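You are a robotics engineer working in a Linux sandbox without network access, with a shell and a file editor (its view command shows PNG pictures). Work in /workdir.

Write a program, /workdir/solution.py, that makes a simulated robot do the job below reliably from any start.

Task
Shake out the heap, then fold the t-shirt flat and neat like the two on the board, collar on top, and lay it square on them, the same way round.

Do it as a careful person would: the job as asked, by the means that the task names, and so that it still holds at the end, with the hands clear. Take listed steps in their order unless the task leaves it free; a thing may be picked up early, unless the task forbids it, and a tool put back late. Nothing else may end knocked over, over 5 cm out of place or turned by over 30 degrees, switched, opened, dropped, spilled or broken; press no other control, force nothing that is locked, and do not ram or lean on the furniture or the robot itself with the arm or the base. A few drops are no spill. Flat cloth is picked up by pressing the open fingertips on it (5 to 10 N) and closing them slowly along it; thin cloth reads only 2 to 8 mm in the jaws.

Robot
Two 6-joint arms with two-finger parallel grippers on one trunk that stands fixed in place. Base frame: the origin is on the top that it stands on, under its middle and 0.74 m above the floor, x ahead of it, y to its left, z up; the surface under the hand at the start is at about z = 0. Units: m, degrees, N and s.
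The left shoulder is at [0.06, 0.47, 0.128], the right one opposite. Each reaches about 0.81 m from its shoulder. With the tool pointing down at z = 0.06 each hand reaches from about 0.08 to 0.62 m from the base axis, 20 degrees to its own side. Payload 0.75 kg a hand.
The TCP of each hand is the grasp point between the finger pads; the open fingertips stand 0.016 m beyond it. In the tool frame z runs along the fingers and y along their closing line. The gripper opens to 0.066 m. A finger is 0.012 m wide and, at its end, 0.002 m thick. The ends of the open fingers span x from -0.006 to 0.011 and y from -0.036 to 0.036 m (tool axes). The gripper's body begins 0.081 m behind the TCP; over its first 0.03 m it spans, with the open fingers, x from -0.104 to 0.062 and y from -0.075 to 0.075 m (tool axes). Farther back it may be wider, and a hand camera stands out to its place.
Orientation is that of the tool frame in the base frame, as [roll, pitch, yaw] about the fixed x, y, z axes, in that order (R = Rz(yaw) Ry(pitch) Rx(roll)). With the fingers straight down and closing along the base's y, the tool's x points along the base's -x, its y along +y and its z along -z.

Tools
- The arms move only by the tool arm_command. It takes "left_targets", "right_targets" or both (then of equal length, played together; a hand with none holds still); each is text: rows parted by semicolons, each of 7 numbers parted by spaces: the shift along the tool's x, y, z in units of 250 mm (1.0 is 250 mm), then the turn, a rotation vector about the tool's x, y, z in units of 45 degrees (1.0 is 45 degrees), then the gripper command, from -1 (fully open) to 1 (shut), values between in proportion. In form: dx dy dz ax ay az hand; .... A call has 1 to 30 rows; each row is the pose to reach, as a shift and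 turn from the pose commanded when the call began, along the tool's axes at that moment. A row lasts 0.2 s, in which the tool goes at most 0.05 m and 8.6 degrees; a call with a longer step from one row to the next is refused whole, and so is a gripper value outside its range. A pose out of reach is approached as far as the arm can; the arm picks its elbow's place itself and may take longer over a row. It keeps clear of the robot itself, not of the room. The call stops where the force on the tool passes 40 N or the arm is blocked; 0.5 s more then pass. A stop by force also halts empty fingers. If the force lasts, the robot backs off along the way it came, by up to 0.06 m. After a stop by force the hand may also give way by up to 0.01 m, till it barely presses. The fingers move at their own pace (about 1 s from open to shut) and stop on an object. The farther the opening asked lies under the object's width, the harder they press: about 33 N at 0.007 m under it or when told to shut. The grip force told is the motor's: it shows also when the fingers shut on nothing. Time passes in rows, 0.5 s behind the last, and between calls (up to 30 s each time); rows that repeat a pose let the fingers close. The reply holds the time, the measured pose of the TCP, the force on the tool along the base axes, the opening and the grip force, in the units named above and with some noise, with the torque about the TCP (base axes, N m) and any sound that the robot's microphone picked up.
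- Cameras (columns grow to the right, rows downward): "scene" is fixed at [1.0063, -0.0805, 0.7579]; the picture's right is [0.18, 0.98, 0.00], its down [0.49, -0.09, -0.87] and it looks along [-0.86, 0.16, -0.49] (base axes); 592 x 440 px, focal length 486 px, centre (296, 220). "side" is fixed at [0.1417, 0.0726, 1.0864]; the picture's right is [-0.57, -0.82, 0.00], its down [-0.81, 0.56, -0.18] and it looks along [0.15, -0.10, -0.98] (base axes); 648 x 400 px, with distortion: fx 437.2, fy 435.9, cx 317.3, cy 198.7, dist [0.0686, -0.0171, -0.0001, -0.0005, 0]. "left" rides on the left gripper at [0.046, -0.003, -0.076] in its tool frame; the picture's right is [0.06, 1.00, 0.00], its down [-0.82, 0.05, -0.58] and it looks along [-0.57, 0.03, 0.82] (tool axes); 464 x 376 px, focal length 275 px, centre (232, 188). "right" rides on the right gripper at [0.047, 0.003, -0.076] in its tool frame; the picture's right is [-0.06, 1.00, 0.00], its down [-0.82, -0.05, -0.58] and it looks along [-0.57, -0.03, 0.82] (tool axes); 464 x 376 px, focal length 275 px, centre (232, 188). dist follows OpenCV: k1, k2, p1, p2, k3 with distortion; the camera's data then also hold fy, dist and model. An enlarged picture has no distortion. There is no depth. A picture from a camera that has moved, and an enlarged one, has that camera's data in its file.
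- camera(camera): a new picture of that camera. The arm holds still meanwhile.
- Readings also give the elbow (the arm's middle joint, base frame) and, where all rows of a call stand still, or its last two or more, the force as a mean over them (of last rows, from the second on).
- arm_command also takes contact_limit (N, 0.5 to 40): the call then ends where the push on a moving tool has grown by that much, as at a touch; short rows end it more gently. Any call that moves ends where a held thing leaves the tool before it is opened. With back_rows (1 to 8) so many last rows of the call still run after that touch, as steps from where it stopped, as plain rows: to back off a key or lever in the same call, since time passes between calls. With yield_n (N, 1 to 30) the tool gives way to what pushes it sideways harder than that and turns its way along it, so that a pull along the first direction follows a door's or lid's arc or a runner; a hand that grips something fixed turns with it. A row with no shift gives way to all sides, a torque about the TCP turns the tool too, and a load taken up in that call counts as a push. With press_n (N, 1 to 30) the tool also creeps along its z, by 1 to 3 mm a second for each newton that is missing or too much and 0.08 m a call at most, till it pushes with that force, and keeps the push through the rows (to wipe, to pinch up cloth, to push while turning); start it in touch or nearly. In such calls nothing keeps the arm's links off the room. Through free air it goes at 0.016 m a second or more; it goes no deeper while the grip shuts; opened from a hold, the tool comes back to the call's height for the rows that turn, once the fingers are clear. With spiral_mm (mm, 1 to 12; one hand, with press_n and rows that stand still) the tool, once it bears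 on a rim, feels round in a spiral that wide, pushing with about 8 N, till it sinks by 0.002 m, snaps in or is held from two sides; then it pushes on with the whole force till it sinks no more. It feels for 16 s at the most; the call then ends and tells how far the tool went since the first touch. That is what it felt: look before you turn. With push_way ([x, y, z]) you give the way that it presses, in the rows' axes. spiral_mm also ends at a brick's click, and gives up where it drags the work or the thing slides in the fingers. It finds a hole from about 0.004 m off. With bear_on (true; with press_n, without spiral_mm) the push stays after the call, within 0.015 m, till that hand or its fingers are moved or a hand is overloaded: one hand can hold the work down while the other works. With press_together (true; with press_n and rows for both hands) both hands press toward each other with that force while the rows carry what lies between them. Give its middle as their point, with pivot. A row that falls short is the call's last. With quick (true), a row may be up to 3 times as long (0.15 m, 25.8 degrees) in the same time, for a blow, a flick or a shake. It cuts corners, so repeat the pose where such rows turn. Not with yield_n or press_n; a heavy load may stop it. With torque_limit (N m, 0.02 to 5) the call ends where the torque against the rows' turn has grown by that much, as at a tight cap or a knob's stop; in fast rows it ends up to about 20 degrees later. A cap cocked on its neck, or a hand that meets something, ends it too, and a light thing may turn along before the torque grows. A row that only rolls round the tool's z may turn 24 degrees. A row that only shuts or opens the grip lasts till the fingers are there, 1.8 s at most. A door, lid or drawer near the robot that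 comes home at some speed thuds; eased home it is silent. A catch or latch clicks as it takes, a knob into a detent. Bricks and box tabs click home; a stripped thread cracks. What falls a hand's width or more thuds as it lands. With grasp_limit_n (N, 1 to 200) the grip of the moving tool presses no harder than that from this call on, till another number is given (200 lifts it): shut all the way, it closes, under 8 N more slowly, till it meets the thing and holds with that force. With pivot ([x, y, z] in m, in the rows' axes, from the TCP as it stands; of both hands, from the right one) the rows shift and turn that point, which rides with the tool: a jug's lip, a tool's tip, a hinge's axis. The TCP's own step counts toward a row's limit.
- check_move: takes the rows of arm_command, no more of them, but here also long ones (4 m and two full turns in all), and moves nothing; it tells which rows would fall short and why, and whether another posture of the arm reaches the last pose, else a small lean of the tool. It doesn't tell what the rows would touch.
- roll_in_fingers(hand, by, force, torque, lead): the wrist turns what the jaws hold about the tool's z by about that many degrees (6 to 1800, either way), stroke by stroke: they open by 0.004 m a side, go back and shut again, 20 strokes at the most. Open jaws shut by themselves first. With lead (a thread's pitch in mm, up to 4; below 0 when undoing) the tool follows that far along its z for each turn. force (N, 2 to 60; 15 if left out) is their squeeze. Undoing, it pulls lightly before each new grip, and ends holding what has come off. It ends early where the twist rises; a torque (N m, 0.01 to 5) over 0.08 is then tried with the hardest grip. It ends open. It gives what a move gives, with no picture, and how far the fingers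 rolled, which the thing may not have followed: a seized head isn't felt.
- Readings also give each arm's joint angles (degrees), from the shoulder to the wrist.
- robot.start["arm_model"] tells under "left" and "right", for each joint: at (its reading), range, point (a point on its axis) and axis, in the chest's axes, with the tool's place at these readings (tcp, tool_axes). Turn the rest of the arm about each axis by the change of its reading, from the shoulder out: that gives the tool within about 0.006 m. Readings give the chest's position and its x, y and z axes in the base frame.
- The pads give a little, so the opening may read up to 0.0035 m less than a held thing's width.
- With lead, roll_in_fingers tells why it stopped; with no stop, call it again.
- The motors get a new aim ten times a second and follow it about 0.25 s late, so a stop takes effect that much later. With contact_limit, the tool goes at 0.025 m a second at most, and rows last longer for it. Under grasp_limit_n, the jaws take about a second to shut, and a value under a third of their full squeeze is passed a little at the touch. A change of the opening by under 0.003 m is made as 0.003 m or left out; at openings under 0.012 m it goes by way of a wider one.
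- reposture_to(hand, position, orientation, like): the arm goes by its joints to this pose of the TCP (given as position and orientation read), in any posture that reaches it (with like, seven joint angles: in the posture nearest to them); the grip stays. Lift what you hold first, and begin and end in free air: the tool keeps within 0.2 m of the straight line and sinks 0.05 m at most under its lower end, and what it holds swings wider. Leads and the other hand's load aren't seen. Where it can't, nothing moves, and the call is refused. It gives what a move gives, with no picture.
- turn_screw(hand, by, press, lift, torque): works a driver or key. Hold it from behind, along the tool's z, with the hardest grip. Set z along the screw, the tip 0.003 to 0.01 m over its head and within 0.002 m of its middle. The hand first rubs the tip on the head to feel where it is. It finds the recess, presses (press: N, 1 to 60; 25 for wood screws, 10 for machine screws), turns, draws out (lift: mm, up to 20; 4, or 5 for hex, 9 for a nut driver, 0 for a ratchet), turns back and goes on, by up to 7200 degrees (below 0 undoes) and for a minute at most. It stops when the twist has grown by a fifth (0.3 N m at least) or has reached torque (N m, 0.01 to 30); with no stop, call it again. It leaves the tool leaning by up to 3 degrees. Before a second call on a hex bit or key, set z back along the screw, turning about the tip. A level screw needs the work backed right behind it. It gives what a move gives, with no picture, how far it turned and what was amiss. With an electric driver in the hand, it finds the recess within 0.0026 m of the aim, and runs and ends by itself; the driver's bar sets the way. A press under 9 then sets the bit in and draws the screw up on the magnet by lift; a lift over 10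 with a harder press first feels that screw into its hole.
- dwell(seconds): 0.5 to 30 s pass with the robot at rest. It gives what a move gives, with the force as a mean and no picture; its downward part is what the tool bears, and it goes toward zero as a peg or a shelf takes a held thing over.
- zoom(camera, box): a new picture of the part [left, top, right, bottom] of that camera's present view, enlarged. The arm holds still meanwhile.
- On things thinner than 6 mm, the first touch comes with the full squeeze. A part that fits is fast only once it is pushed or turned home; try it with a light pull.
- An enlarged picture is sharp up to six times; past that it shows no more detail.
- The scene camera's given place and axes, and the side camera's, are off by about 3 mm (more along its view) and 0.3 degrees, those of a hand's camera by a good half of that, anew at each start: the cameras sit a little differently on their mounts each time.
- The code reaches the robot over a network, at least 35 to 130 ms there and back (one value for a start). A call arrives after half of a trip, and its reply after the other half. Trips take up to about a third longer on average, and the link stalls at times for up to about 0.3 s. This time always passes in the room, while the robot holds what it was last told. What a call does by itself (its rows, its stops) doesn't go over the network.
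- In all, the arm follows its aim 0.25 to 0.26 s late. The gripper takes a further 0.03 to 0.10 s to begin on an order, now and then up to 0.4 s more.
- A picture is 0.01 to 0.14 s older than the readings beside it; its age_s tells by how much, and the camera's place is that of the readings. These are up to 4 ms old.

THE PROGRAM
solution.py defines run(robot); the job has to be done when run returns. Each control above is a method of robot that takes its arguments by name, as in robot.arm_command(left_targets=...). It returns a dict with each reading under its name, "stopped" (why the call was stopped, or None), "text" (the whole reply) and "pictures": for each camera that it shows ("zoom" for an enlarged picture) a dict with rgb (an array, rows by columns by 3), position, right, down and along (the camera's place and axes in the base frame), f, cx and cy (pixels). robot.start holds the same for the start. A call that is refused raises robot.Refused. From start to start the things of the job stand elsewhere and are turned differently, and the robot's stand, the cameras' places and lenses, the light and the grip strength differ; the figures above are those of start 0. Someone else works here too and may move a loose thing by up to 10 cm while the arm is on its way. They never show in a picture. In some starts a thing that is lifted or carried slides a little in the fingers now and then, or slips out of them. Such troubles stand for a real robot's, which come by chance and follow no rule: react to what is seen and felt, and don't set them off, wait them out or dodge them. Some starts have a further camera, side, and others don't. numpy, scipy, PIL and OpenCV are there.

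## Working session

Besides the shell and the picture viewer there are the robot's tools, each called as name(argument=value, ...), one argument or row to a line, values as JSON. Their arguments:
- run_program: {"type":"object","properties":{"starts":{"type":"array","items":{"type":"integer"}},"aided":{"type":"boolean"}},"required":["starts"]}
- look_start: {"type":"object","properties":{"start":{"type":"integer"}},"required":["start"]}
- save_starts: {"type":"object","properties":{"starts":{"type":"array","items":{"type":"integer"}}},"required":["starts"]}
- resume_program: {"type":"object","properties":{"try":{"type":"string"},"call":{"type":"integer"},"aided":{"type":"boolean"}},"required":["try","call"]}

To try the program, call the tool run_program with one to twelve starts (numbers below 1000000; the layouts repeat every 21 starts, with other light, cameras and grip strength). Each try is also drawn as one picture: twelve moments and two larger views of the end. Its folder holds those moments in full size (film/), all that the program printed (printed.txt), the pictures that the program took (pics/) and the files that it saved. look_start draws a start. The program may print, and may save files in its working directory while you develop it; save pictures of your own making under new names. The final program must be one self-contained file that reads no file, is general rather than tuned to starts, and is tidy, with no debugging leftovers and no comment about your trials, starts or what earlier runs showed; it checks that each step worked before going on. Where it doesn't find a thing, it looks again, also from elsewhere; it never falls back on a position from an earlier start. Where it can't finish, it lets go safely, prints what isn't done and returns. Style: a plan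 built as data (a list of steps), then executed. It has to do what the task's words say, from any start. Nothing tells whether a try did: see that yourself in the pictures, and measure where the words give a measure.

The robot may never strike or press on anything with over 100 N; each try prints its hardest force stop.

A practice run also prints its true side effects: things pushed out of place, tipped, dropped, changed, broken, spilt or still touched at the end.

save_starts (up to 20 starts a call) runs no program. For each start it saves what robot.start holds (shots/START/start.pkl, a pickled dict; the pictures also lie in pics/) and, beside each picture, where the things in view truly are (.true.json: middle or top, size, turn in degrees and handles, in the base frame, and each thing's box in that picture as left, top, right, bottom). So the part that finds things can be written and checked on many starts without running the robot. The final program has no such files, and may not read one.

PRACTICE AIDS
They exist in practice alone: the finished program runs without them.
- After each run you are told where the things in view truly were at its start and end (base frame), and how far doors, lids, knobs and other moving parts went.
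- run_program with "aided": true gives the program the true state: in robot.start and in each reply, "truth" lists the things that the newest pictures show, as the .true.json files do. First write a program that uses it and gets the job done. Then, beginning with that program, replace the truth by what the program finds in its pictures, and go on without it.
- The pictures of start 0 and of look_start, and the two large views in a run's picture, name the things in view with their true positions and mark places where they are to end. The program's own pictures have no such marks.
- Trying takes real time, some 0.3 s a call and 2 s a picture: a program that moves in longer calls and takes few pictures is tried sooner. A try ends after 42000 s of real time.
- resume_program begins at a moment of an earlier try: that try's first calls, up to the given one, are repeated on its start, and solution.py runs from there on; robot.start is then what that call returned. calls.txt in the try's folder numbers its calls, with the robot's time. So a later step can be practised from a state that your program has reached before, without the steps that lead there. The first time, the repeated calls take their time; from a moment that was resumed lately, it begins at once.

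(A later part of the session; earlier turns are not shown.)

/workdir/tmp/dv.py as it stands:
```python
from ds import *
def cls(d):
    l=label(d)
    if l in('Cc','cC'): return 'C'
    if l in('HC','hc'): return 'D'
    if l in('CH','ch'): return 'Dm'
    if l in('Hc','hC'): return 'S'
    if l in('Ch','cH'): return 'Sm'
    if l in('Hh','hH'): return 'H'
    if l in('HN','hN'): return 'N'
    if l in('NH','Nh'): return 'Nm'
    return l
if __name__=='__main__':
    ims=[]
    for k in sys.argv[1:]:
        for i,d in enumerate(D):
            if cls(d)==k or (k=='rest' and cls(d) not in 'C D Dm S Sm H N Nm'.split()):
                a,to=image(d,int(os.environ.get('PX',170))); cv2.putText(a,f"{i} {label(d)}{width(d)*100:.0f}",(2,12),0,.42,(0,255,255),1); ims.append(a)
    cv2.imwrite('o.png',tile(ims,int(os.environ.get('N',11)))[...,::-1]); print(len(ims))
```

View /workdir/tmp/o.png

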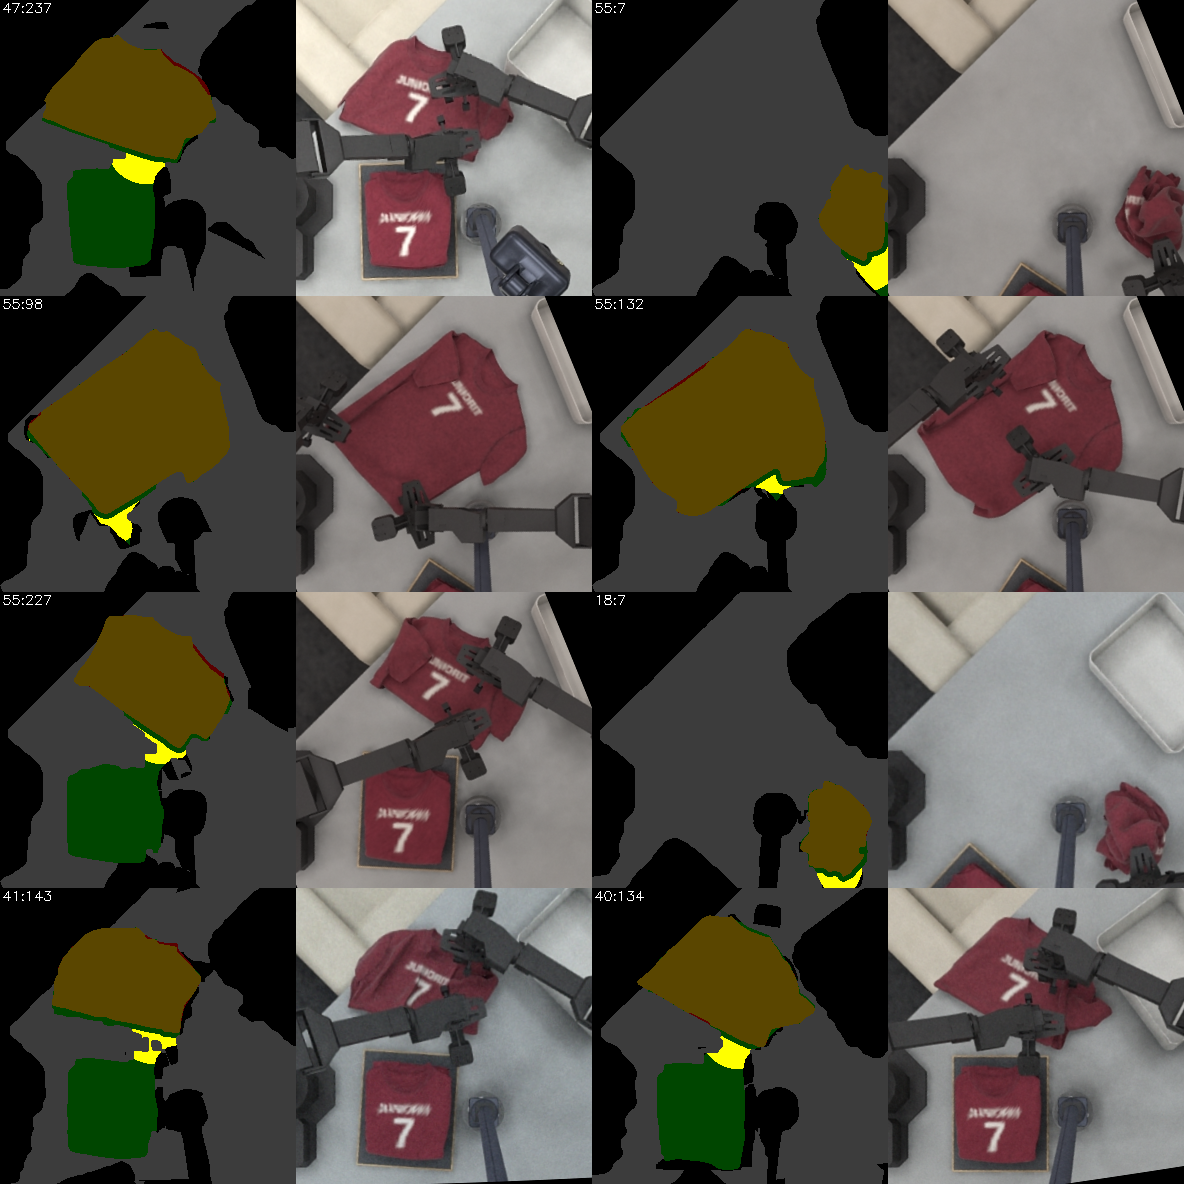

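```bash
cd /workdir; sed -n '/^\[57 /,/^\[61 /p' runs/018_start47/log.txt | cut -c1-260
```

```text
[57 t=96.8 w=3915 cpu=0.49] arm_command pinch/pinch/play left_targets=11 right_targets=11 quick=True
     l p=[0.253, 0.3831, 0.0571] o=[-179.9, -0.1, 118.3] F=[0.4, 0.6, 2.7] op=0.0357 gf=0.2 q=[24, -17, 0, 143, 0, 54, -37]
     r p=[0.4054, 0.0667, 0.0356] o=[-152.1, 7.7, -82.0] F=[-5.8, -11.5, 0.3] op=0.036 gf=0.0 q=[63, 50, 0, 52, -22, 57, -25]
     TEXT left joints allow a turn about the tool's z of: [130.0, -210.0] | right joints allow a turn about the tool's z of: [200.0, -150.0]
     TRUTH {"own_corners": [[0.243, 0.39, 0.017], [-0.003, 0.278, 0.006], [0.084, -0.032, 0.006], [0.415, 0.05, 0.017]], "neck": [0.284, -0.029, 0.015], "top_z": 0.036, "lies_open": 0.77}
     l aim=[0.25, 0.382, 0.039] [0.0, 0.0, 37.0] got=[0.253, 0.383, 0.041] [-0.0, 0.0, 37.0]
     r aim=[0.422, 0.07, 0.039] [27.0, 17.0, -44.0] got=[0.413, 0.07, 0.022] [24.0, 16.0, -43.0]
[58 t=96.8 w=3918 cpu=0.00] camera has_moved/look/sight camera=side
[59 t=96.8 w=3925 cpu=0.04] camera has_moved/look/sight camera=scene
     TRUTH {"own_corners": [[0.243, 0.39, 0.017], [-0.003, 0.278, 0.006], [0.084, -0.032, 0.006], [0.416, 0.05, 0.017]], "neck": [0.284, -0.029, 0.015], "top_z": 0.036, "lies_open": 0.77}
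REFUSED arm_command quick goes without yield_n and press_n
[60 t=99.8 w=3994 cpu=0.01] arm_command find_shirt/park/play left_targets=8 right_targets=8 quick=True
     l p=[0.3091, 0.5203, 0.2899] o=[-179.9, -0.8, -169.8] F=[-2.8, -0.7, -2.9] op=0.0657 gf=0.0 q=[-12, -18, 0, 97, 0, 102, -1]
     r p=[0.2692, -0.4794, 0.2916] o=[-179.4, -1.5, 177.9] F=[-2.4, 0.6, -3.0] op=0.066 gf=0.1 q=[-2, -26, 0, 103, -1, 104, 0]
     TEXT left joints allow a turn about the tool's z of: [170.0, -170.0] | right joints allow a turn about the tool's z of: [170.0, -170.0]
     TRUTH {"own_corners": [[0.243, 0.39, 0.017], [-0.003, 0.278, 0.006], [0.084, -0.032, 0.006], [0.415, 0.05, 0.019]], "neck": [0.284, -0.029, 0.014], "top_z": 0.036, "lies_open": 0.77}
     l aim=[0.31, 0.52, 0.28] [0.0, 0.0, 0.0] got=[0.309, 0.52, 0.274] [-1.0, 0.0, 1.0]
     r aim=[0.27, -0.48, 0.28] [0.0, 0.0, 0.0] got=[0.269, -0.48, 0.276] [-1.0, 1.0, -1.0]
[61 t=99.8 w=3996 cpu=0.00] camera find_shirt/look/sight camera=side
```

```bash
cd /workdir/tmp; cat pm3.py; cat zl.py; python pm3.py 018 40 41 42 43 45 47 52 55
```

```text
from rep import *
G=build(); globals().update({k:G[k] for k in 'GRID Frame bearing distance area Shirt borders wrap'.split()})
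import re
ims=[]; G['require']=lambda c,m:c or print('  !',m)
for s in sys.argv[2:]:
    R=Rep(G,f'{sys.argv[1]}_start{s}'); L=open(f'/workdir/runs/{R.run}/log.txt').read()
    m=re.findall(r'(\[[^]]*\]) (\S+)',re.search('SITES.*',L)[0])[-1]; J=G['Job'].__new__(G['Job']); J.pocket=Frame(eval(m[0]),float(m[1]))
    for n,(cam,f) in R.files.items():
        if cam=='side' and 'look/look' in R.where[n] and any(c[1]=='zside' and n<c[0]<=n+2 for c in calls(R.run)):
            v=R.at(n).eyes.look(.008); T=R.truth.get(n+1) or R.truth[n-1]; J.look=lambda h:v; J.measure_piece(); F=J.piece
            px=380; w=.6; k=(np.arange(px)+.5)/px*w; P=F.place(np.stack(np.meshgrid(k-w/2,.12+w/2-k),-1)); im=np.zeros((px,px,3),'u1')
            for m in(n+1,n):
                p=R.at(m).camera('scene' if m>n else 'side')['pictures']; p=next(iter(p.values())); u,vv=G['project'](p,G['raised'](P,.008)); ok=(u>0)&(vv>0)&(u<p['rgb'].shape[1]-1)&(vv<p['rgb'].shape[0]-1)
                im[ok]=cv2.remap(p['rgb'],(u-.5).astype('f4'),(vv-.5).astype('f4'),1)[ok]
            im[G['lookup'](v.marks,P)]=(255,255,0); im[abs(G['lookup'](R.eyes.room,P))<.0015]=0; to=lambda q:(int((q[0]+w/2)/w*px),int((.12+w/2-q[1])/w*px))
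            cv2.line(im,to((0,0)),to((0,J.length)),(0,255,0),1)
            for t in G['FOLD_GRIPS']: cv2.circle(im,to((G['SIDE_FOLD'],t)),4,(0,255,0),1)
            for q,col in zip(T['own_corners']+[T['neck']],[(0,255,255),(0,120,255),(255,255,0),(255,150,0),(255,255,255)]): cv2.circle(im,to(F.local(q[:2])),3,col,-1)
            cv2.putText(im,f'{s} {n} L{J.length:.3f}',(3,14),0,.5,(0,255,255),1); ims.append(im); break
cv2.imwrite('o.png',tile(ims,4)[...,::-1])
from seq import *
def blocks(run):
    B={}; n=0
    for l in open(f'/workdir/runs/{run}/log.txt'):
        m=re.match(r'\[(\d+) ',l)
        if m: n=int(m[1]); B[n]=l
        elif n: B[n]+=l
    return B
def fr(o,a): a=np.radians(a); T=np.array([np.cos(a),np.sin(a)]); S=np.array([T[1],-T[0]]); return lambda q:np.round([(np.array(q[:2])-o)@S,(np.array(q[:2])-o)@T,*q[2:]],3)*1000
if __name__=='__main__':
  for a in sys.argv[1:]:
    run=a.replace('/','_start'); TR,got,ev,W,T=parse(run); B=blocks(run); F=None
    for n,b in B.items():
        m=re.search(r'PIECE (\[.*?\]) (\S+) length=(\S+)',b)
        if m: F=fr(np.array(eval(m[1])),float(m[2])); L=m[3]
        if 'lay_on_pile/pinch' in W[n] and 'press_n' in b and F:
            t0=TR[max(k for k in TR if k<n)]; op=re.findall(r'op=(\S+) gf=(\S+)',b); print(a,n,'L',L,'op',op,'l',F(got[n]['l']),'r',F(got[n]['r']),'hems',*[F(q) for q in t0['own_corners'][:2]]); F=None
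            k=next((k for k in B if k>n and k<n+4 and ' zoom ' in B[k][:60]),None)
            if k:
                l,r=got[k]['l'],got[k]['r']; G=fr(l[:2],np.degrees(np.arctan2(*(r-l)[1::-1]))); t=TR[k]
                print('      hang op',re.findall(r'op=(\S+)',B[k-1]),'r',G(r-(0,0,l[2])),'hems',*[G(np.array(q)-(0,0,l[2])) for q in t['own_corners']],'neck',G(np.array(t['neck'])-(0,0,l[2])))
```

View /workdir/tmp/o.png

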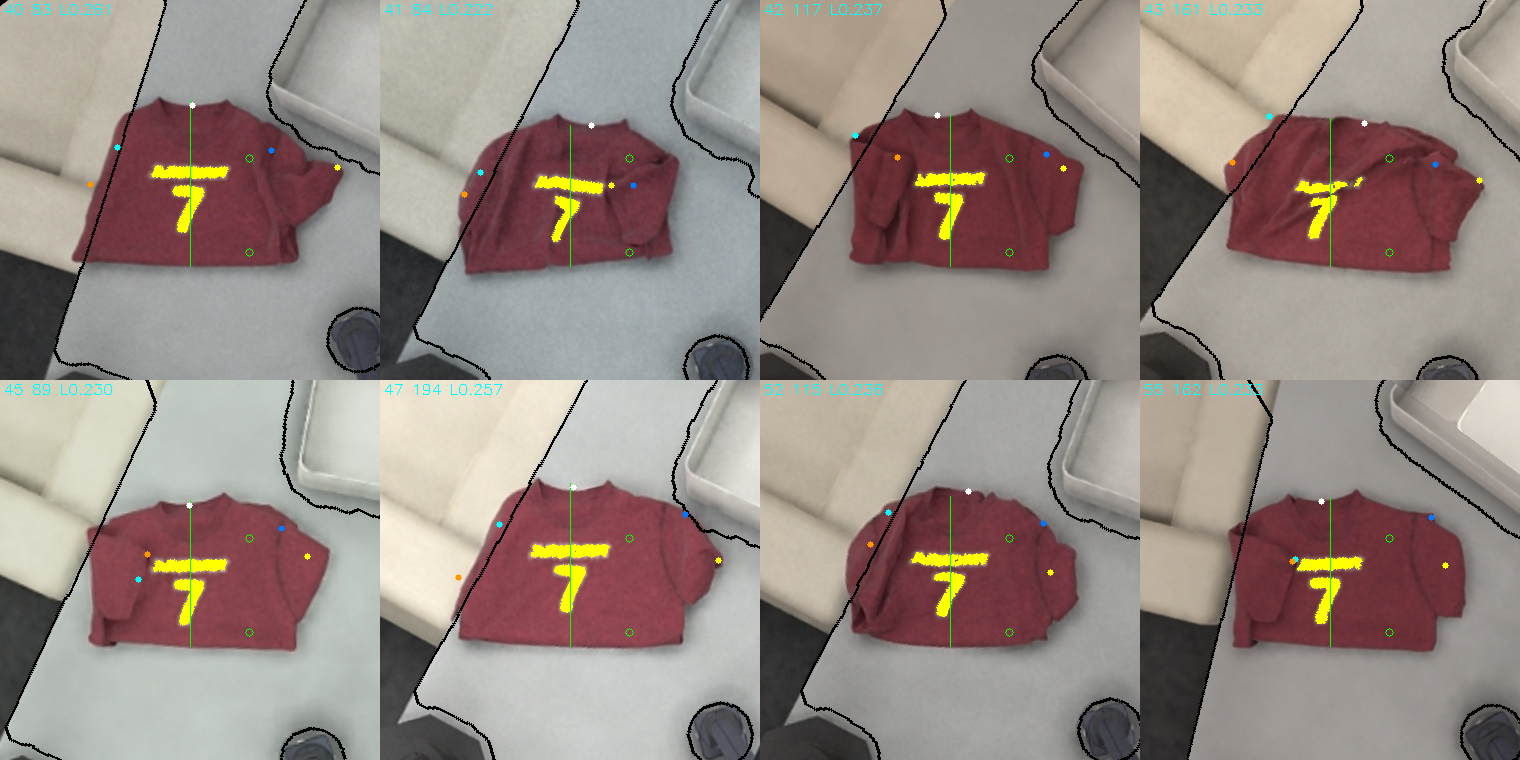

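```bash
cd /workdir/tmp; cat res2.py; python res2.py 018 40 41 42 43 45 47 52 55
```

```text
"""res2.py RUN lanes: every portrait (zside/zscene) in the pile's frame"""
from res import *
ims=[]; px=int(os.environ.get('PX',260)); N=int(os.environ.get('N',6)); MAX=int(os.environ.get('MAX',3))
for s in sys.argv[2:]:
    run=f'{sys.argv[1]}_start{s}'; C=calls(run); L=open(f'/workdir/runs/{run}/log.txt').read(); P=piles(run); k=0
    TR={}; n=0
    for l in L.splitlines():
        m=re.match(r'\[(\d+) ',l)
        if m: n=int(m[1])
        if 'TRUTH' in l: TR[n]=json.loads(l.split('TRUTH')[1])
    for c in C:
        if c[1]==os.environ.get('CAM','zside') and 'portrait' in c[2]:
            k+=1
            if k>MAX: break
            _,o,ang=[p for p in P if p[0]<=c[0]][-1]
            m=[m for m in re.finditer(r'PILE n=(\d+) .*?\| f (\[.*?\]) (-?\d+)',L) if int(m[1])==[p for p in P if p[0]<=c[0]][-1][0]]
            if m: o=o-np.array(eval(m[0][2]))/1000; ang-=float(m[0][3])
            im,to,(S,Tt)=inframe(c[4],o,ang,.062,px)
            for mm,col in((0,(0,255,0)),(.025,(255,255,0))): cv2.rectangle(im,to(o-S*(.1075+mm)+Tt*(.122+mm)),to(o+S*(.1075+mm)-Tt*(.122+mm)),col,1)
            T=TR.get(c[0]) or TR[max(t for t in TR if t<=c[0]+1)]
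            for q in T['own_corners']: cv2.circle(im,to(q),3,(0,255,255),1)
            cv2.circle(im,to(T['neck']),3,(255,255,255),-1)
            cv2.putText(im,f"{s}:{c[0]} {c[2].split('/')[0]} {'T' if m else 'fit'} top={T['top_z']}",(2,11),0,.4,(0,0,255),1); ims.append(im)
cv2.imwrite('o.png',tile(ims,N)[...,::-1])
```

View /workdir/tmp/o.png

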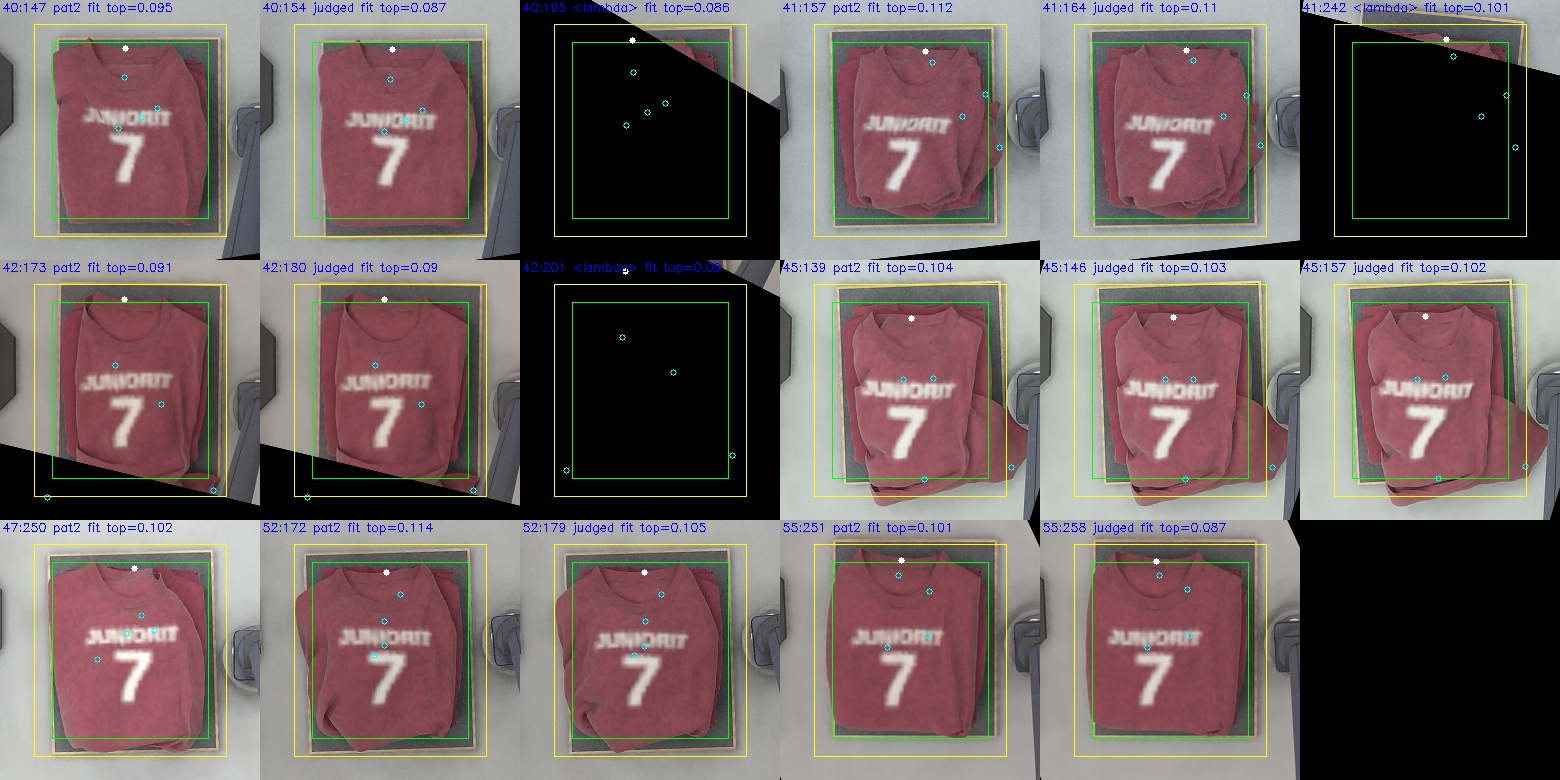

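```bash
cd /workdir/tmp; python zl.py 018/40 018/41 018/42 018/43 018/45 018/47 018/52 018/55 2>&1 | cut -c1-260
```

```text
018/40 136 L 0.260 op [('0.0022', '20.0'), ('0.0068', '11.5')] l [95. 26.  7.] r [ 88. 154.   1.] hems [-114.  187.  -53.] [129. 182.   2.]
      hang op ['0.0022', '0.0059'] r [  0. 121.  -8.] hems [ -20.  185. -268.] [-10. 127. -71.] [  43.   99. -130.] [ -45.  119. -339.] neck [ 22. 199. -95.]
018/41 145 L 0.223 op [('0.0042', '5.8'), ('0.0067', '6.2')] l [96. 28.  5.] r [ 87. 171.   9.] hems [-142.  148.  -77.] [100. 128.   1.]
      hang op ['0.0038', '0.0036'] r [ -0. 147.  -7.] hems [  17.  139. -332.] [-13. 173. -84.] [-20.  96. -21.] [  -5.   94. -336.] neck [-38. 183. -75.]
018/42 162 L 0.237 op [('0.0041', '4.7'), ('0.006', '4.1')] l [93. 27.  4.] r [ 89. 169.   4.] hems [-150.  205.  -10.] [152. 175.   2.]
      hang op ['0.0019', '0.0029'] r [  0. 148.  -2.] hems [  28.   -7. -357.] [ -63.  -52. -230.] [  22.  130. -145.] [ -46.   84. -354.] neck [ -10.  216. -113.]
018/43 221 L 0.232 op [('0.0061', '3.6'), ('0.0027', '33.1')] l [94. 27.  7.] r [ 89. 174.   8.] hems [-96. 236. -16.] [166. 160.   2.]
      hang op ['0.0032', '0.0023'] r [  0. 141.  -6.] hems [  31.   19. -308.] [  27.  -84. -207.] [  43.   58. -136.] [ -10.   66. -329.] neck [ -6. 182. -76.]
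018/45 128 L 0.230 op [('0.0053', '3.1'), ('0.003', '30.2')] l [92. 29.  7.] r [ 90. 171.   2.] hems [-82. 105.   2.] [145. 186.   2.]
      hang op ['0.0018', '0.0028'] r [ -0. 141.  -6.] hems [  56.  -21. -367.] [ -64.  -61. -261.] [  35.  102. -161.] [ -67.   98. -340.] neck [  6. 195. -92.]
018/47 239 L 0.258 op [('0.0028', '33.1'), ('0.0043', '33.1')] l [96. 29.  2.] r [ 87. 156.   2.] hems [-111.  192.  -57.] [182. 208.   2.]
      hang op ['0.0022', '0.0034'] r [  0. 123.  -8.] hems [  54.  131. -251.] [   1.  129. -113.] [  25.   82. -152.] [ -30.  107. -332.] neck [ -4. 220. -85.]
018/52 160 L 0.236 op [('0.006', '6.0'), ('0.0034', '32.8')] l [97. 28.  6.] r [ 86. 171.   7.] hems [-97. 211. -58.] [148. 192.   2.]
      hang op ['0.0016', '0.0026'] r [ -0. 148.  -5.] hems [  35.  157. -257.] [ 11. 154. -90.] [  42.   85. -152.] [ -15.  105. -277.] neck [-37. 193. -77.]
018/55 229 L 0.233 op [('0.0', '2.2'), ('0.0043', '33.3')] l [94. 26.  4.] r [ 92. 169.   4.] hems [-54. 137.   7.] [161. 204.   2.]
018/55 240 L 0.236 op [('0.0019', '32.9'), ('0.0076', '5.1')] l [96. 25.  4.] r [ 91. 168.   4.] hems [-53. 140.   7.] [165. 212.   3.]
      hang op ['0.0018', '0.0046'] r [ -0. 146.  -6.] hems [  -8.  209. -244.] [ 14. 179. -67.] [   9.   92. -132.] [ -46.  108. -334.] neck [-21. 216. -83.]
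```

```bash
cd /workdir; grep -A3 -E "inspect/lay_on_pile/pinch|lay_on_pile/pinch/play.*press_n" runs/018_start45/log.txt | grep -vE "TEXT|TRUTH|^--" | cut -c1-170 | head -24; grep -c . runs/018_start45/log.txt; for l in 21 22 26 28 29 31 39; do echo -n "$l: "; grep -A2 -E "press_n" runs/016_start$l/log.txt | grep -E "^     [lr] p=" | awk '{z=$4; gsub(/[\],]/,"",z); if (z>0.05) {for(i=1;i<=NF;i++) if($i ~ /^op=/ && $i !~ /op=0.03/) printf "%s:%s:%s ", $1, z, $i}}'; echo; done
```

```text
[128 t=206.7 w=6435 cpu=0.12] arm_command lay_on_pile/pinch/play left_targets=7 right_targets=7 press_n=7
     l p=[0.2316, 0.0234, 0.0228] o=[-179.9, -0.7, 9.5] F=[0.9, 0.5, 8.3] op=0.0053 gf=3.1 q=[69, 32, 0, 84, -1, 64, -101]
     r p=[0.3685, -0.0257, 0.0178] o=[180.0, -9.0, 160.0] F=[1.4, 1.6, 8.4] op=0.003 gf=30.2 q=[52, 47, 0, 58, 9, 78, 70]
[151 t=248.5 w=7665 cpu=0.02] arm_command lay_on_pile/pinch/play left_targets=7 right_targets=7 press_n=7
     l p=[-0.1061, 0.0879, 0.0718] o=[-179.9, -8.6, 0.4] F=[-2.4, -0.5, 9.7] op=0.0 gf=23.6 q=[117, 19, 0, 95, -8, 70, -60]
     r p=[0.0457, 0.0934, 0.068] o=[-179.8, 0.1, -178.7] F=[0.7, -0.1, 11.2] op=0.0021 gf=29.8 q=[92, 49, 0, 44, 0, 88, 90]
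[162 t=263.4 w=7958 cpu=0.02] arm_command lay_on_pile/pinch/play left_targets=7 right_targets=7 press_n=7
     l p=[-0.1023, 0.0917, 0.0726] o=[-179.9, -9.1, 0.9] F=[-0.8, 0.5, 9.3] op=0.0 gf=23.6 q=[117, 19, 0, 96, -8, 70, -59]
     r p=[0.0483, 0.0998, 0.0684] o=[179.6, 0.3, -179.1] F=[-0.8, 7.9, 8.7] op=0.0021 gf=30.3 q=[91, 50, 0, 41, 0, 88, 90]
[173 t=280.0 w=8376 cpu=0.02] arm_command lay_on_pile/pinch/play left_targets=7 right_targets=7 press_n=7
     l p=[-0.1056, 0.0923, 0.062] o=[179.5, -8.5, 0.5] F=[-2.8, -2.4, 7.2] op=0.0 gf=21.0 q=[117, 19, 0, 97, -8, 68, -59]
     r p=[0.0496, 0.1001, 0.0674] o=[179.5, 0.0, -179.1] F=[1.1, 4.9, 9.8] op=0.0021 gf=29.6 q=[91, 50, 0, 41, 0, 88, 90]
[184 t=297.2 w=8806 cpu=0.02] arm_command lay_on_pile/pinch/play left_targets=7 right_targets=7 press_n=7
     l p=[-0.0993, 0.0998, 0.039] o=[-180.0, -9.1, 0.0] F=[-3.7, -1.4, 7.4] op=0.0 gf=23.7 q=[117, 20, 0, 101, -9, 64, -58]
     r p=[0.0507, 0.1071, 0.0693] o=[-179.7, 8.6, -148.5] F=[0.8, -1.7, 9.2] op=0.0016 gf=30.6 q=[94, 48, 0, 45, -8, 83, 63]
[195 t=314.4 w=9225 cpu=0.02] arm_command lay_on_pile/pinch/play left_targets=7 right_targets=7 press_n=7
     l p=[-0.0934, 0.1046, 0.0364] o=[-179.9, -9.1, 0.2] F=[-2.5, -2.0, 7.8] op=0.0 gf=23.3 q=[117, 19, 0, 103, -9, 63, -58]
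     r p=[0.0545, 0.1127, 0.0688] o=[179.8, 8.8, -148.6] F=[0.0, -0.3, 9.4] op=0.0016 gf=30.0 q=[93, 50, 0, 42, -8, 84, 62]
[206 t=329.7 w=9511 cpu=0.02] arm_command lay_on_pile/pinch/play left_targets=7 right_targets=7 press_n=7
     l p=[-0.0869, 0.1183, 0.06] o=[-179.3, -18.1, 0.5] F=[-0.3, -1.1, 2.8] op=0.0 gf=23.5 q=[120, 18, 0, 101, -16, 72, -52]
     r p=[0.0574, 0.126, 0.0715] o=[179.9, 18.5, -148.3] F=[-2.7, 10.2, 10.7] op=0.0018 gf=30.2 q=[96, 49, 0, 44, -17, 79, 66]
[217 t=348.4 w=9937 cpu=0.02] arm_command lay_on_pile/pinch/play left_targets=7 right_targets=7 press_n=7
     l p=[-0.0797, 0.1168, 0.0359] o=[179.1, -17.8, 0.1] F=[-5.6, -3.0, 8.7] op=0.0 gf=23.4 q=[120, 19, 0, 105, -18, 66, -52]
     r p=[0.0645, 0.126, 0.0715] o=[-179.9, 18.0, -148.7] F=[-0.7, 5.8, 9.6] op=0.0018 gf=29.9 q=[95, 50, 0, 44, -16, 79, 66]
1278
21: 
22: 
26: l:0.0652:op=0.005 r:0.0638:op=0.0089 
28: l:0.0722:op=0.0025 r:0.0752:op=0.0044 l:0.0599:op=0.0 r:0.0658:op=0.0 
29: 
31: l:0.0641:op=0.0 r:0.0716:op=0.0058 
39: 
```

```bash
cd /workdir/tmp; PX=150 N=13 python seq.py 018 40 41 42 43 45 47 52
```

```text
104
```

View /workdir/tmp/o.png

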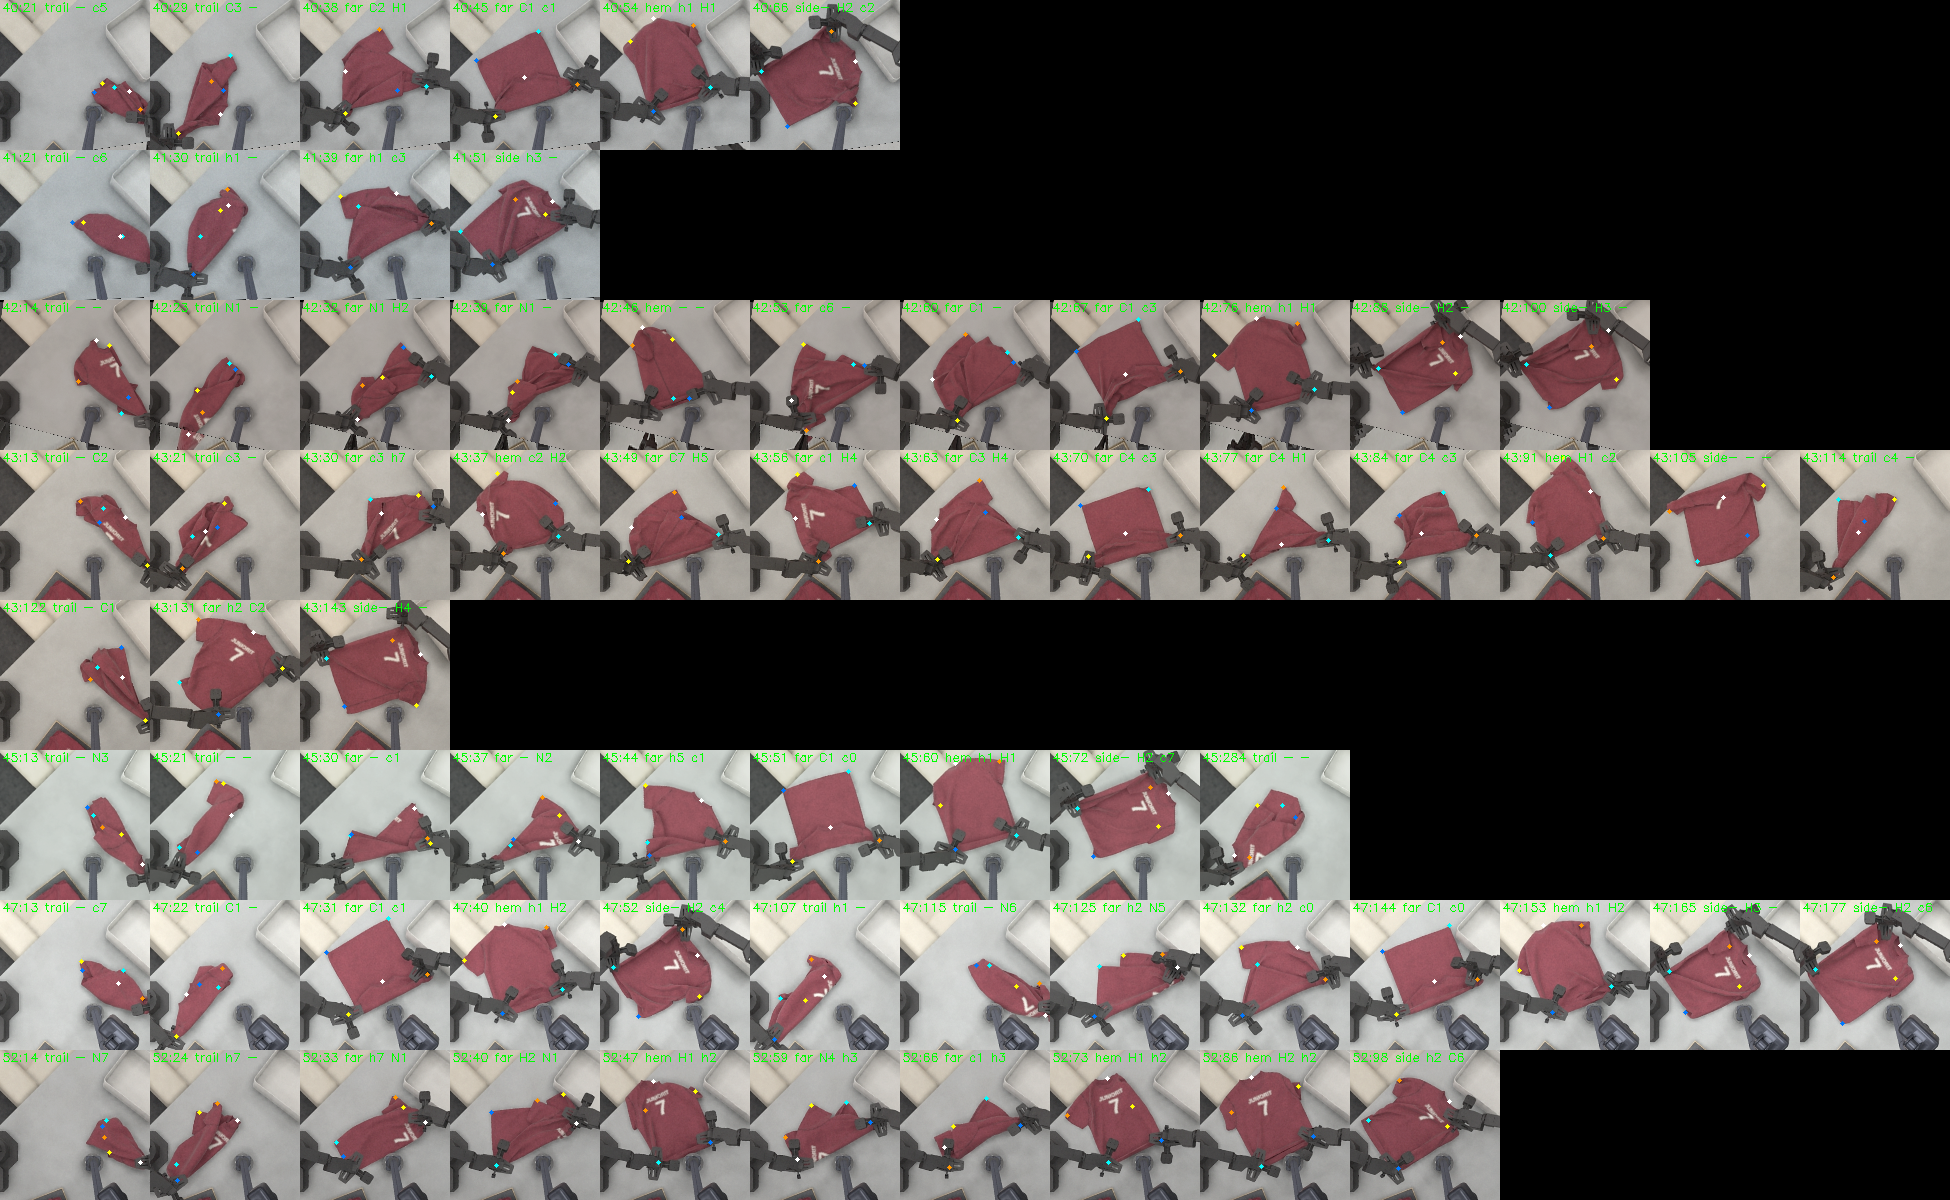

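```bash
cd /workdir/tmp; PX=150 N=13 python seq.py 018 51 54 58 18 55
```

```text
117
```

View /workdir/tmp/o.png

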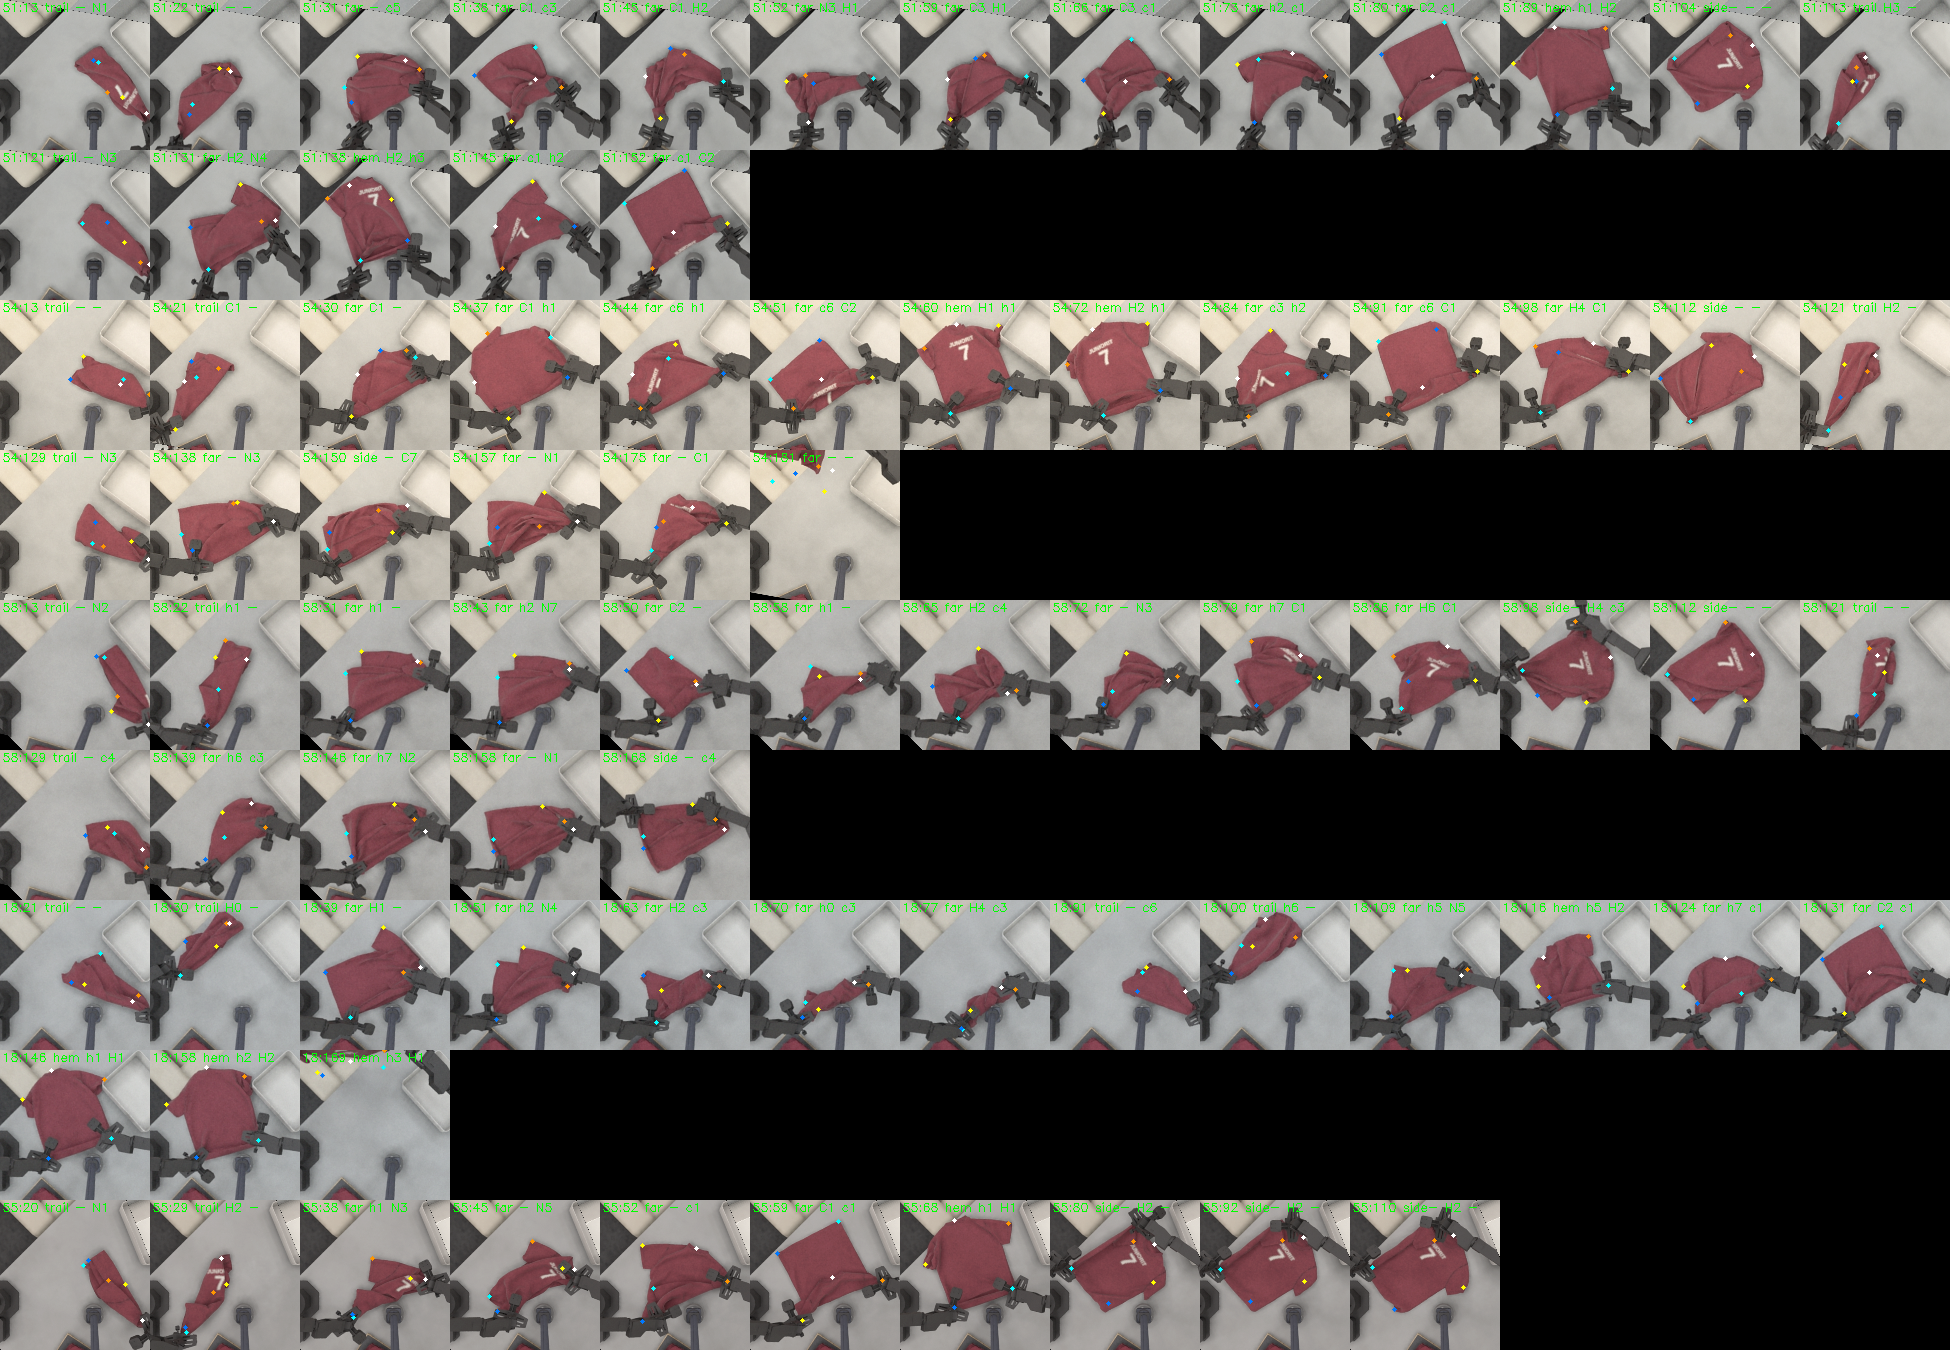

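```bash
cd /workdir/tmp; cat pol.py; cat polv.py | head -30; cat mid.py; grep -hE "SITES|LAY|MIDDLE|CHOICE spread|SHIRT" ../runs/018_start18/log.txt | sed -n '1p;/n=12[0-9]/,$p' | cut -c1-230 | tail -16
```

```text
"""policy check on the dataset: python pol.py"""
from dv import *
import contextlib,traceback
from collections import Counter
globals().update({k:G[k] for k in 'GRID Frame bearing distance area Shirt HANDS Trouble View wrap'.split()})
JOBS={}
def job_for(run):
    if run not in JOBS:
        R=Rep(G,run); J=G['Job'].__new__(G['Job']); J.eyes=R.eyes; J.arms=R; J.hands=G['Hands'](R,R.eyes); J.missed=[]
        J.sites=G['Sites'](J.eyes); J.runway,J.berth,J.pocket=J.sites.runway(),J.sites.berth(),J.sites.pocket(); JOBS[run]=J
    return JOBS[run]
def truelab(d,p):
    T=np.array(d['truth']['own_corners']+[d['truth']['neck']])[:,:2]; e=distance(T,p[:2])+[0,0,0,0,.02]; k=e.argmin()
    return 'HhCcN'[k] if e[k]<.07 else '-'
def one(i):
    d=D[i]; J=job_for(d['run']); v=View.__new__(View); v.cloth,v.bare,v.marks,v.room,v.height=d['cloth'],d['bare'],d['marks'],J.eyes.room,.005; v.middle=GRID[v.cloth].mean(0)
    A=J.arms; A.aim={h:np.r_[d['aim'][h][:6],0] for h in HANDS}; A.holds=lambda h:A.aim[h][6]==0
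    l,r=(A.aim[h][:2] for h in HANDS); F=Frame((l+r)/2,bearing(r-l)+90); tail=np.sign(F.local(v.middle)[1])
    J.unseen=F.local(GRID)[...,1]*tail<.02; J.expected=Frame(F.place((0,.226)),F.angle) if cls(d)=='H' or os.environ.get('EXP') else None; J.side_lays=0; J.eyes.look=lambda *a:v
    def park(hands=HANDS):
        for h in hands: A.aim[h]=G['PARK'][h].copy()
    J.hands.park=park; J.find_shirt(); fit=Shirt(v,J.expected,J.unseen); info=f"sh{fit.shown:.2f} l{fit.lacking:.2f} c{fit.covered:.2f} s{fit.stray:.2f} a{wrap(fit.angle):.0f}"; pts=[]
    try:
        try: f,poses=J.by_middle(); kind='MID'
        except Trouble:
            sides=[(J.by_side,s) for s in(-1,1) if J.shirt]
            poses,how=G['cheapest_of'](sides+J.corner_plans(J.hands.holding()))
            kind='SIDE%+d'%how[3] if how[0] is not None and how[0] is not J.runway else 'HEM' if how[0] is J.runway else 'far'
        res=''.join(truelab(d,poses[h] if h in poses else d['got'][h]) for h in HANDS); pts=[(h,p[:2]) for h,p in poses.items()]
    except Trouble as e: kind,res='none',''
    return i,cls(d),label(d),kind,res,len(pts),area(v.cloth),bool(J.shirt),info,pts
if __name__=='__main__':
    from multiprocessing import Pool
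    with Pool(2) as p: O=p.map(one,[i for i,d in enumerate(D) if d['truth'] and (cls(d) in sys.argv[1:] or len(sys.argv)<2)],8)
    pickle.dump(O,open('pol.pkl','wb')); by={}
    for o in O: by.setdefault(o[1] if o[1] in 'C D Dm S Sm H N Nm'.split() else 'rest',[]).append(f"{o[0]}:{o[3]}/{o[4]}{'*' if o[5]==2 else ''}{'o' if o[7] else ''}{'R' if o[6]<.05 else ''}")
    for k,v in by.items(): print(k,*v)
from dv import *
O={o[0]:o for o in pickle.load(open('pol.pkl','rb'))}; ims=[]
for a in sys.argv[1:]:
    for i in ([int(a)] if a.isdigit() else [i for i,o in O.items() if o[1]==a]):
        d=D[i]; o=O[i]; im,to=image(d,int(os.environ.get('PX',230)))
        cv2.putText(im,f"{i} {label(d)}{width(d)*100:.0f} {o[3]} A{o[6]*100:.1f}",(2,12),0,.42,(0,255,255),1); cv2.putText(im,o[8],(2,26),0,.38,(0,255,0),1)
        for h,p in o[9]: cv2.circle(im,to(p),6,(0,255,0) if h=='left' else (0,0,255),2)
        ims.append(im)
cv2.imwrite('o.png',tile(ims,int(os.environ.get('N',7)))[...,::-1])
from pol import *
import re
ims=[]
for s in sys.argv[2:]:
    run=f'{sys.argv[1]}_start{s}'; J=job_for(run); R=J.arms
    for n,(cam,f) in R.files.items():
        if cam=='side' and R.where[n].startswith(('ready/look','look/look')) and min(R.aims[n][h][2] for h in HANDS)>.2:
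            try: v=R.at(n).eyes.look()
            except Trouble: continue
            if area(v.cloth)<.11 or area(v.marks)<.001: continue
            J.view=v; J.side_lays=1; J.shirt=sh=Shirt(v,None,np.zeros_like(v.cloth)); R.holds=lambda h:False
            hem,top_=G['borders'](v,sh,1,(-.08,.08)); bp=np.percentile(sh.local(sh.marks)[:,1],2)-G['PRINT']; t=G['CROSS_FOLD']+.7*bp+.3*(hem.mean()-G['HEM']); far,near=np.median(G['borders'](v,sh,0,t-np.arange(.01,.07,.01)),1).clip(-.168,.168)
            try: fr,poses=J.by_middle(); r='OK'
            except Trouble as e: r=str(e)[-12:]; poses={}
            a=top(f,(.2,.1),.7,200).copy(); to=lambda q:(int((.45-q[1])/.7*200),int((.55-q[0])/.7*200))
            for p in poses.values(): cv2.circle(a,to(p),4,(0,255,0),1)
            for k,tx in enumerate([f'{s}:{n} {r} op{int(sh.is_open())}',f'h{(hem+.24-bp).round(3)*1000} t{(min(top_)-bp)*1000:.0f}',f'w{(near-far)*1000:.0f} l{sh.lacking:.2f}']): cv2.putText(a,tx,(2,12+13*k),0,.4,(0,255,0) if r=='OK' else (0,0,255),1)
            ims.append(a)
cv2.imwrite('o.png',tile(ims,8)[...,::-1]); print(len(ims))
  MIDDLE the shirt does not lie open and face up
  CHOICE spread [(-3.1, 'by_corners:H,H'), (-2.7, 'by_corners:H,-'), (-0.8, 'by_corners:H,-'), (-0.7, 'by_corners:-,H')] ['by_corners:H,H  would cross']
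  SHIRT n=138 o=[0.151, 0.086] a=212.0 up=False shown=0.70 lack=0.01 cov=0.99 stray=0.00 open=True
  MIDDLE the shirt does not lie open and face up
  CHOICE spread [(-2.1, 'by_corners:H,H'), (-0.5, 'by_corners:o,o'), (-0.3, 'by_corners:H,o'), (-0.3, 'by_corners:o,o')] ['by_corners:H,H  would cross']
  LAY n=142 t=262 hem (0.297, 0.46, 1)
  SHIRT n=147 o=[0.254, 0.116] a=8.0 up=False shown=1.03 lack=0.03 cov=0.96 stray=0.00 open=True
  SHIRT n=150 o=[0.254, 0.116] a=8.0 up=False shown=1.03 lack=0.04 cov=0.95 stray=0.00 open=True
  MIDDLE the shirt does not lie open and face up
  CHOICE spread [(-3.1, 'by_corners:H,H'), (-0.7, 'by_corners:o,H'), (-0.6, 'by_corners:o,H'), (-0.6, 'by_corners:o,H')] ['by_side:-1 e free table', 'by_side:1 or the hands', 'by_corners:H,H  would cross']
  LAY n=154 t=283 hem (0.297, 0.46, 1)
  SHIRT n=159 o=[0.257, 0.116] a=10.0 up=False shown=1.04 lack=0.03 cov=0.96 stray=0.00 open=True
  SHIRT n=162 o=[0.26, 0.116] a=11.0 up=False shown=1.04 lack=0.03 cov=0.96 stray=0.00 open=True
  MIDDLE the shirt does not lie open and face up
  CHOICE spread [(-3.1, 'by_corners:H,H'), (-0.9, 'by_corners:q,H'), (-0.6, 'by_corners:o,H'), (-0.4, 'by_corners:o,H')] ['by_side:-1 e free table', 'by_side:1 or the hands', 'by_corners:H,H  would cross']
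  LAY n=166 t=306 hem (0.297, 0.46, 1)
```

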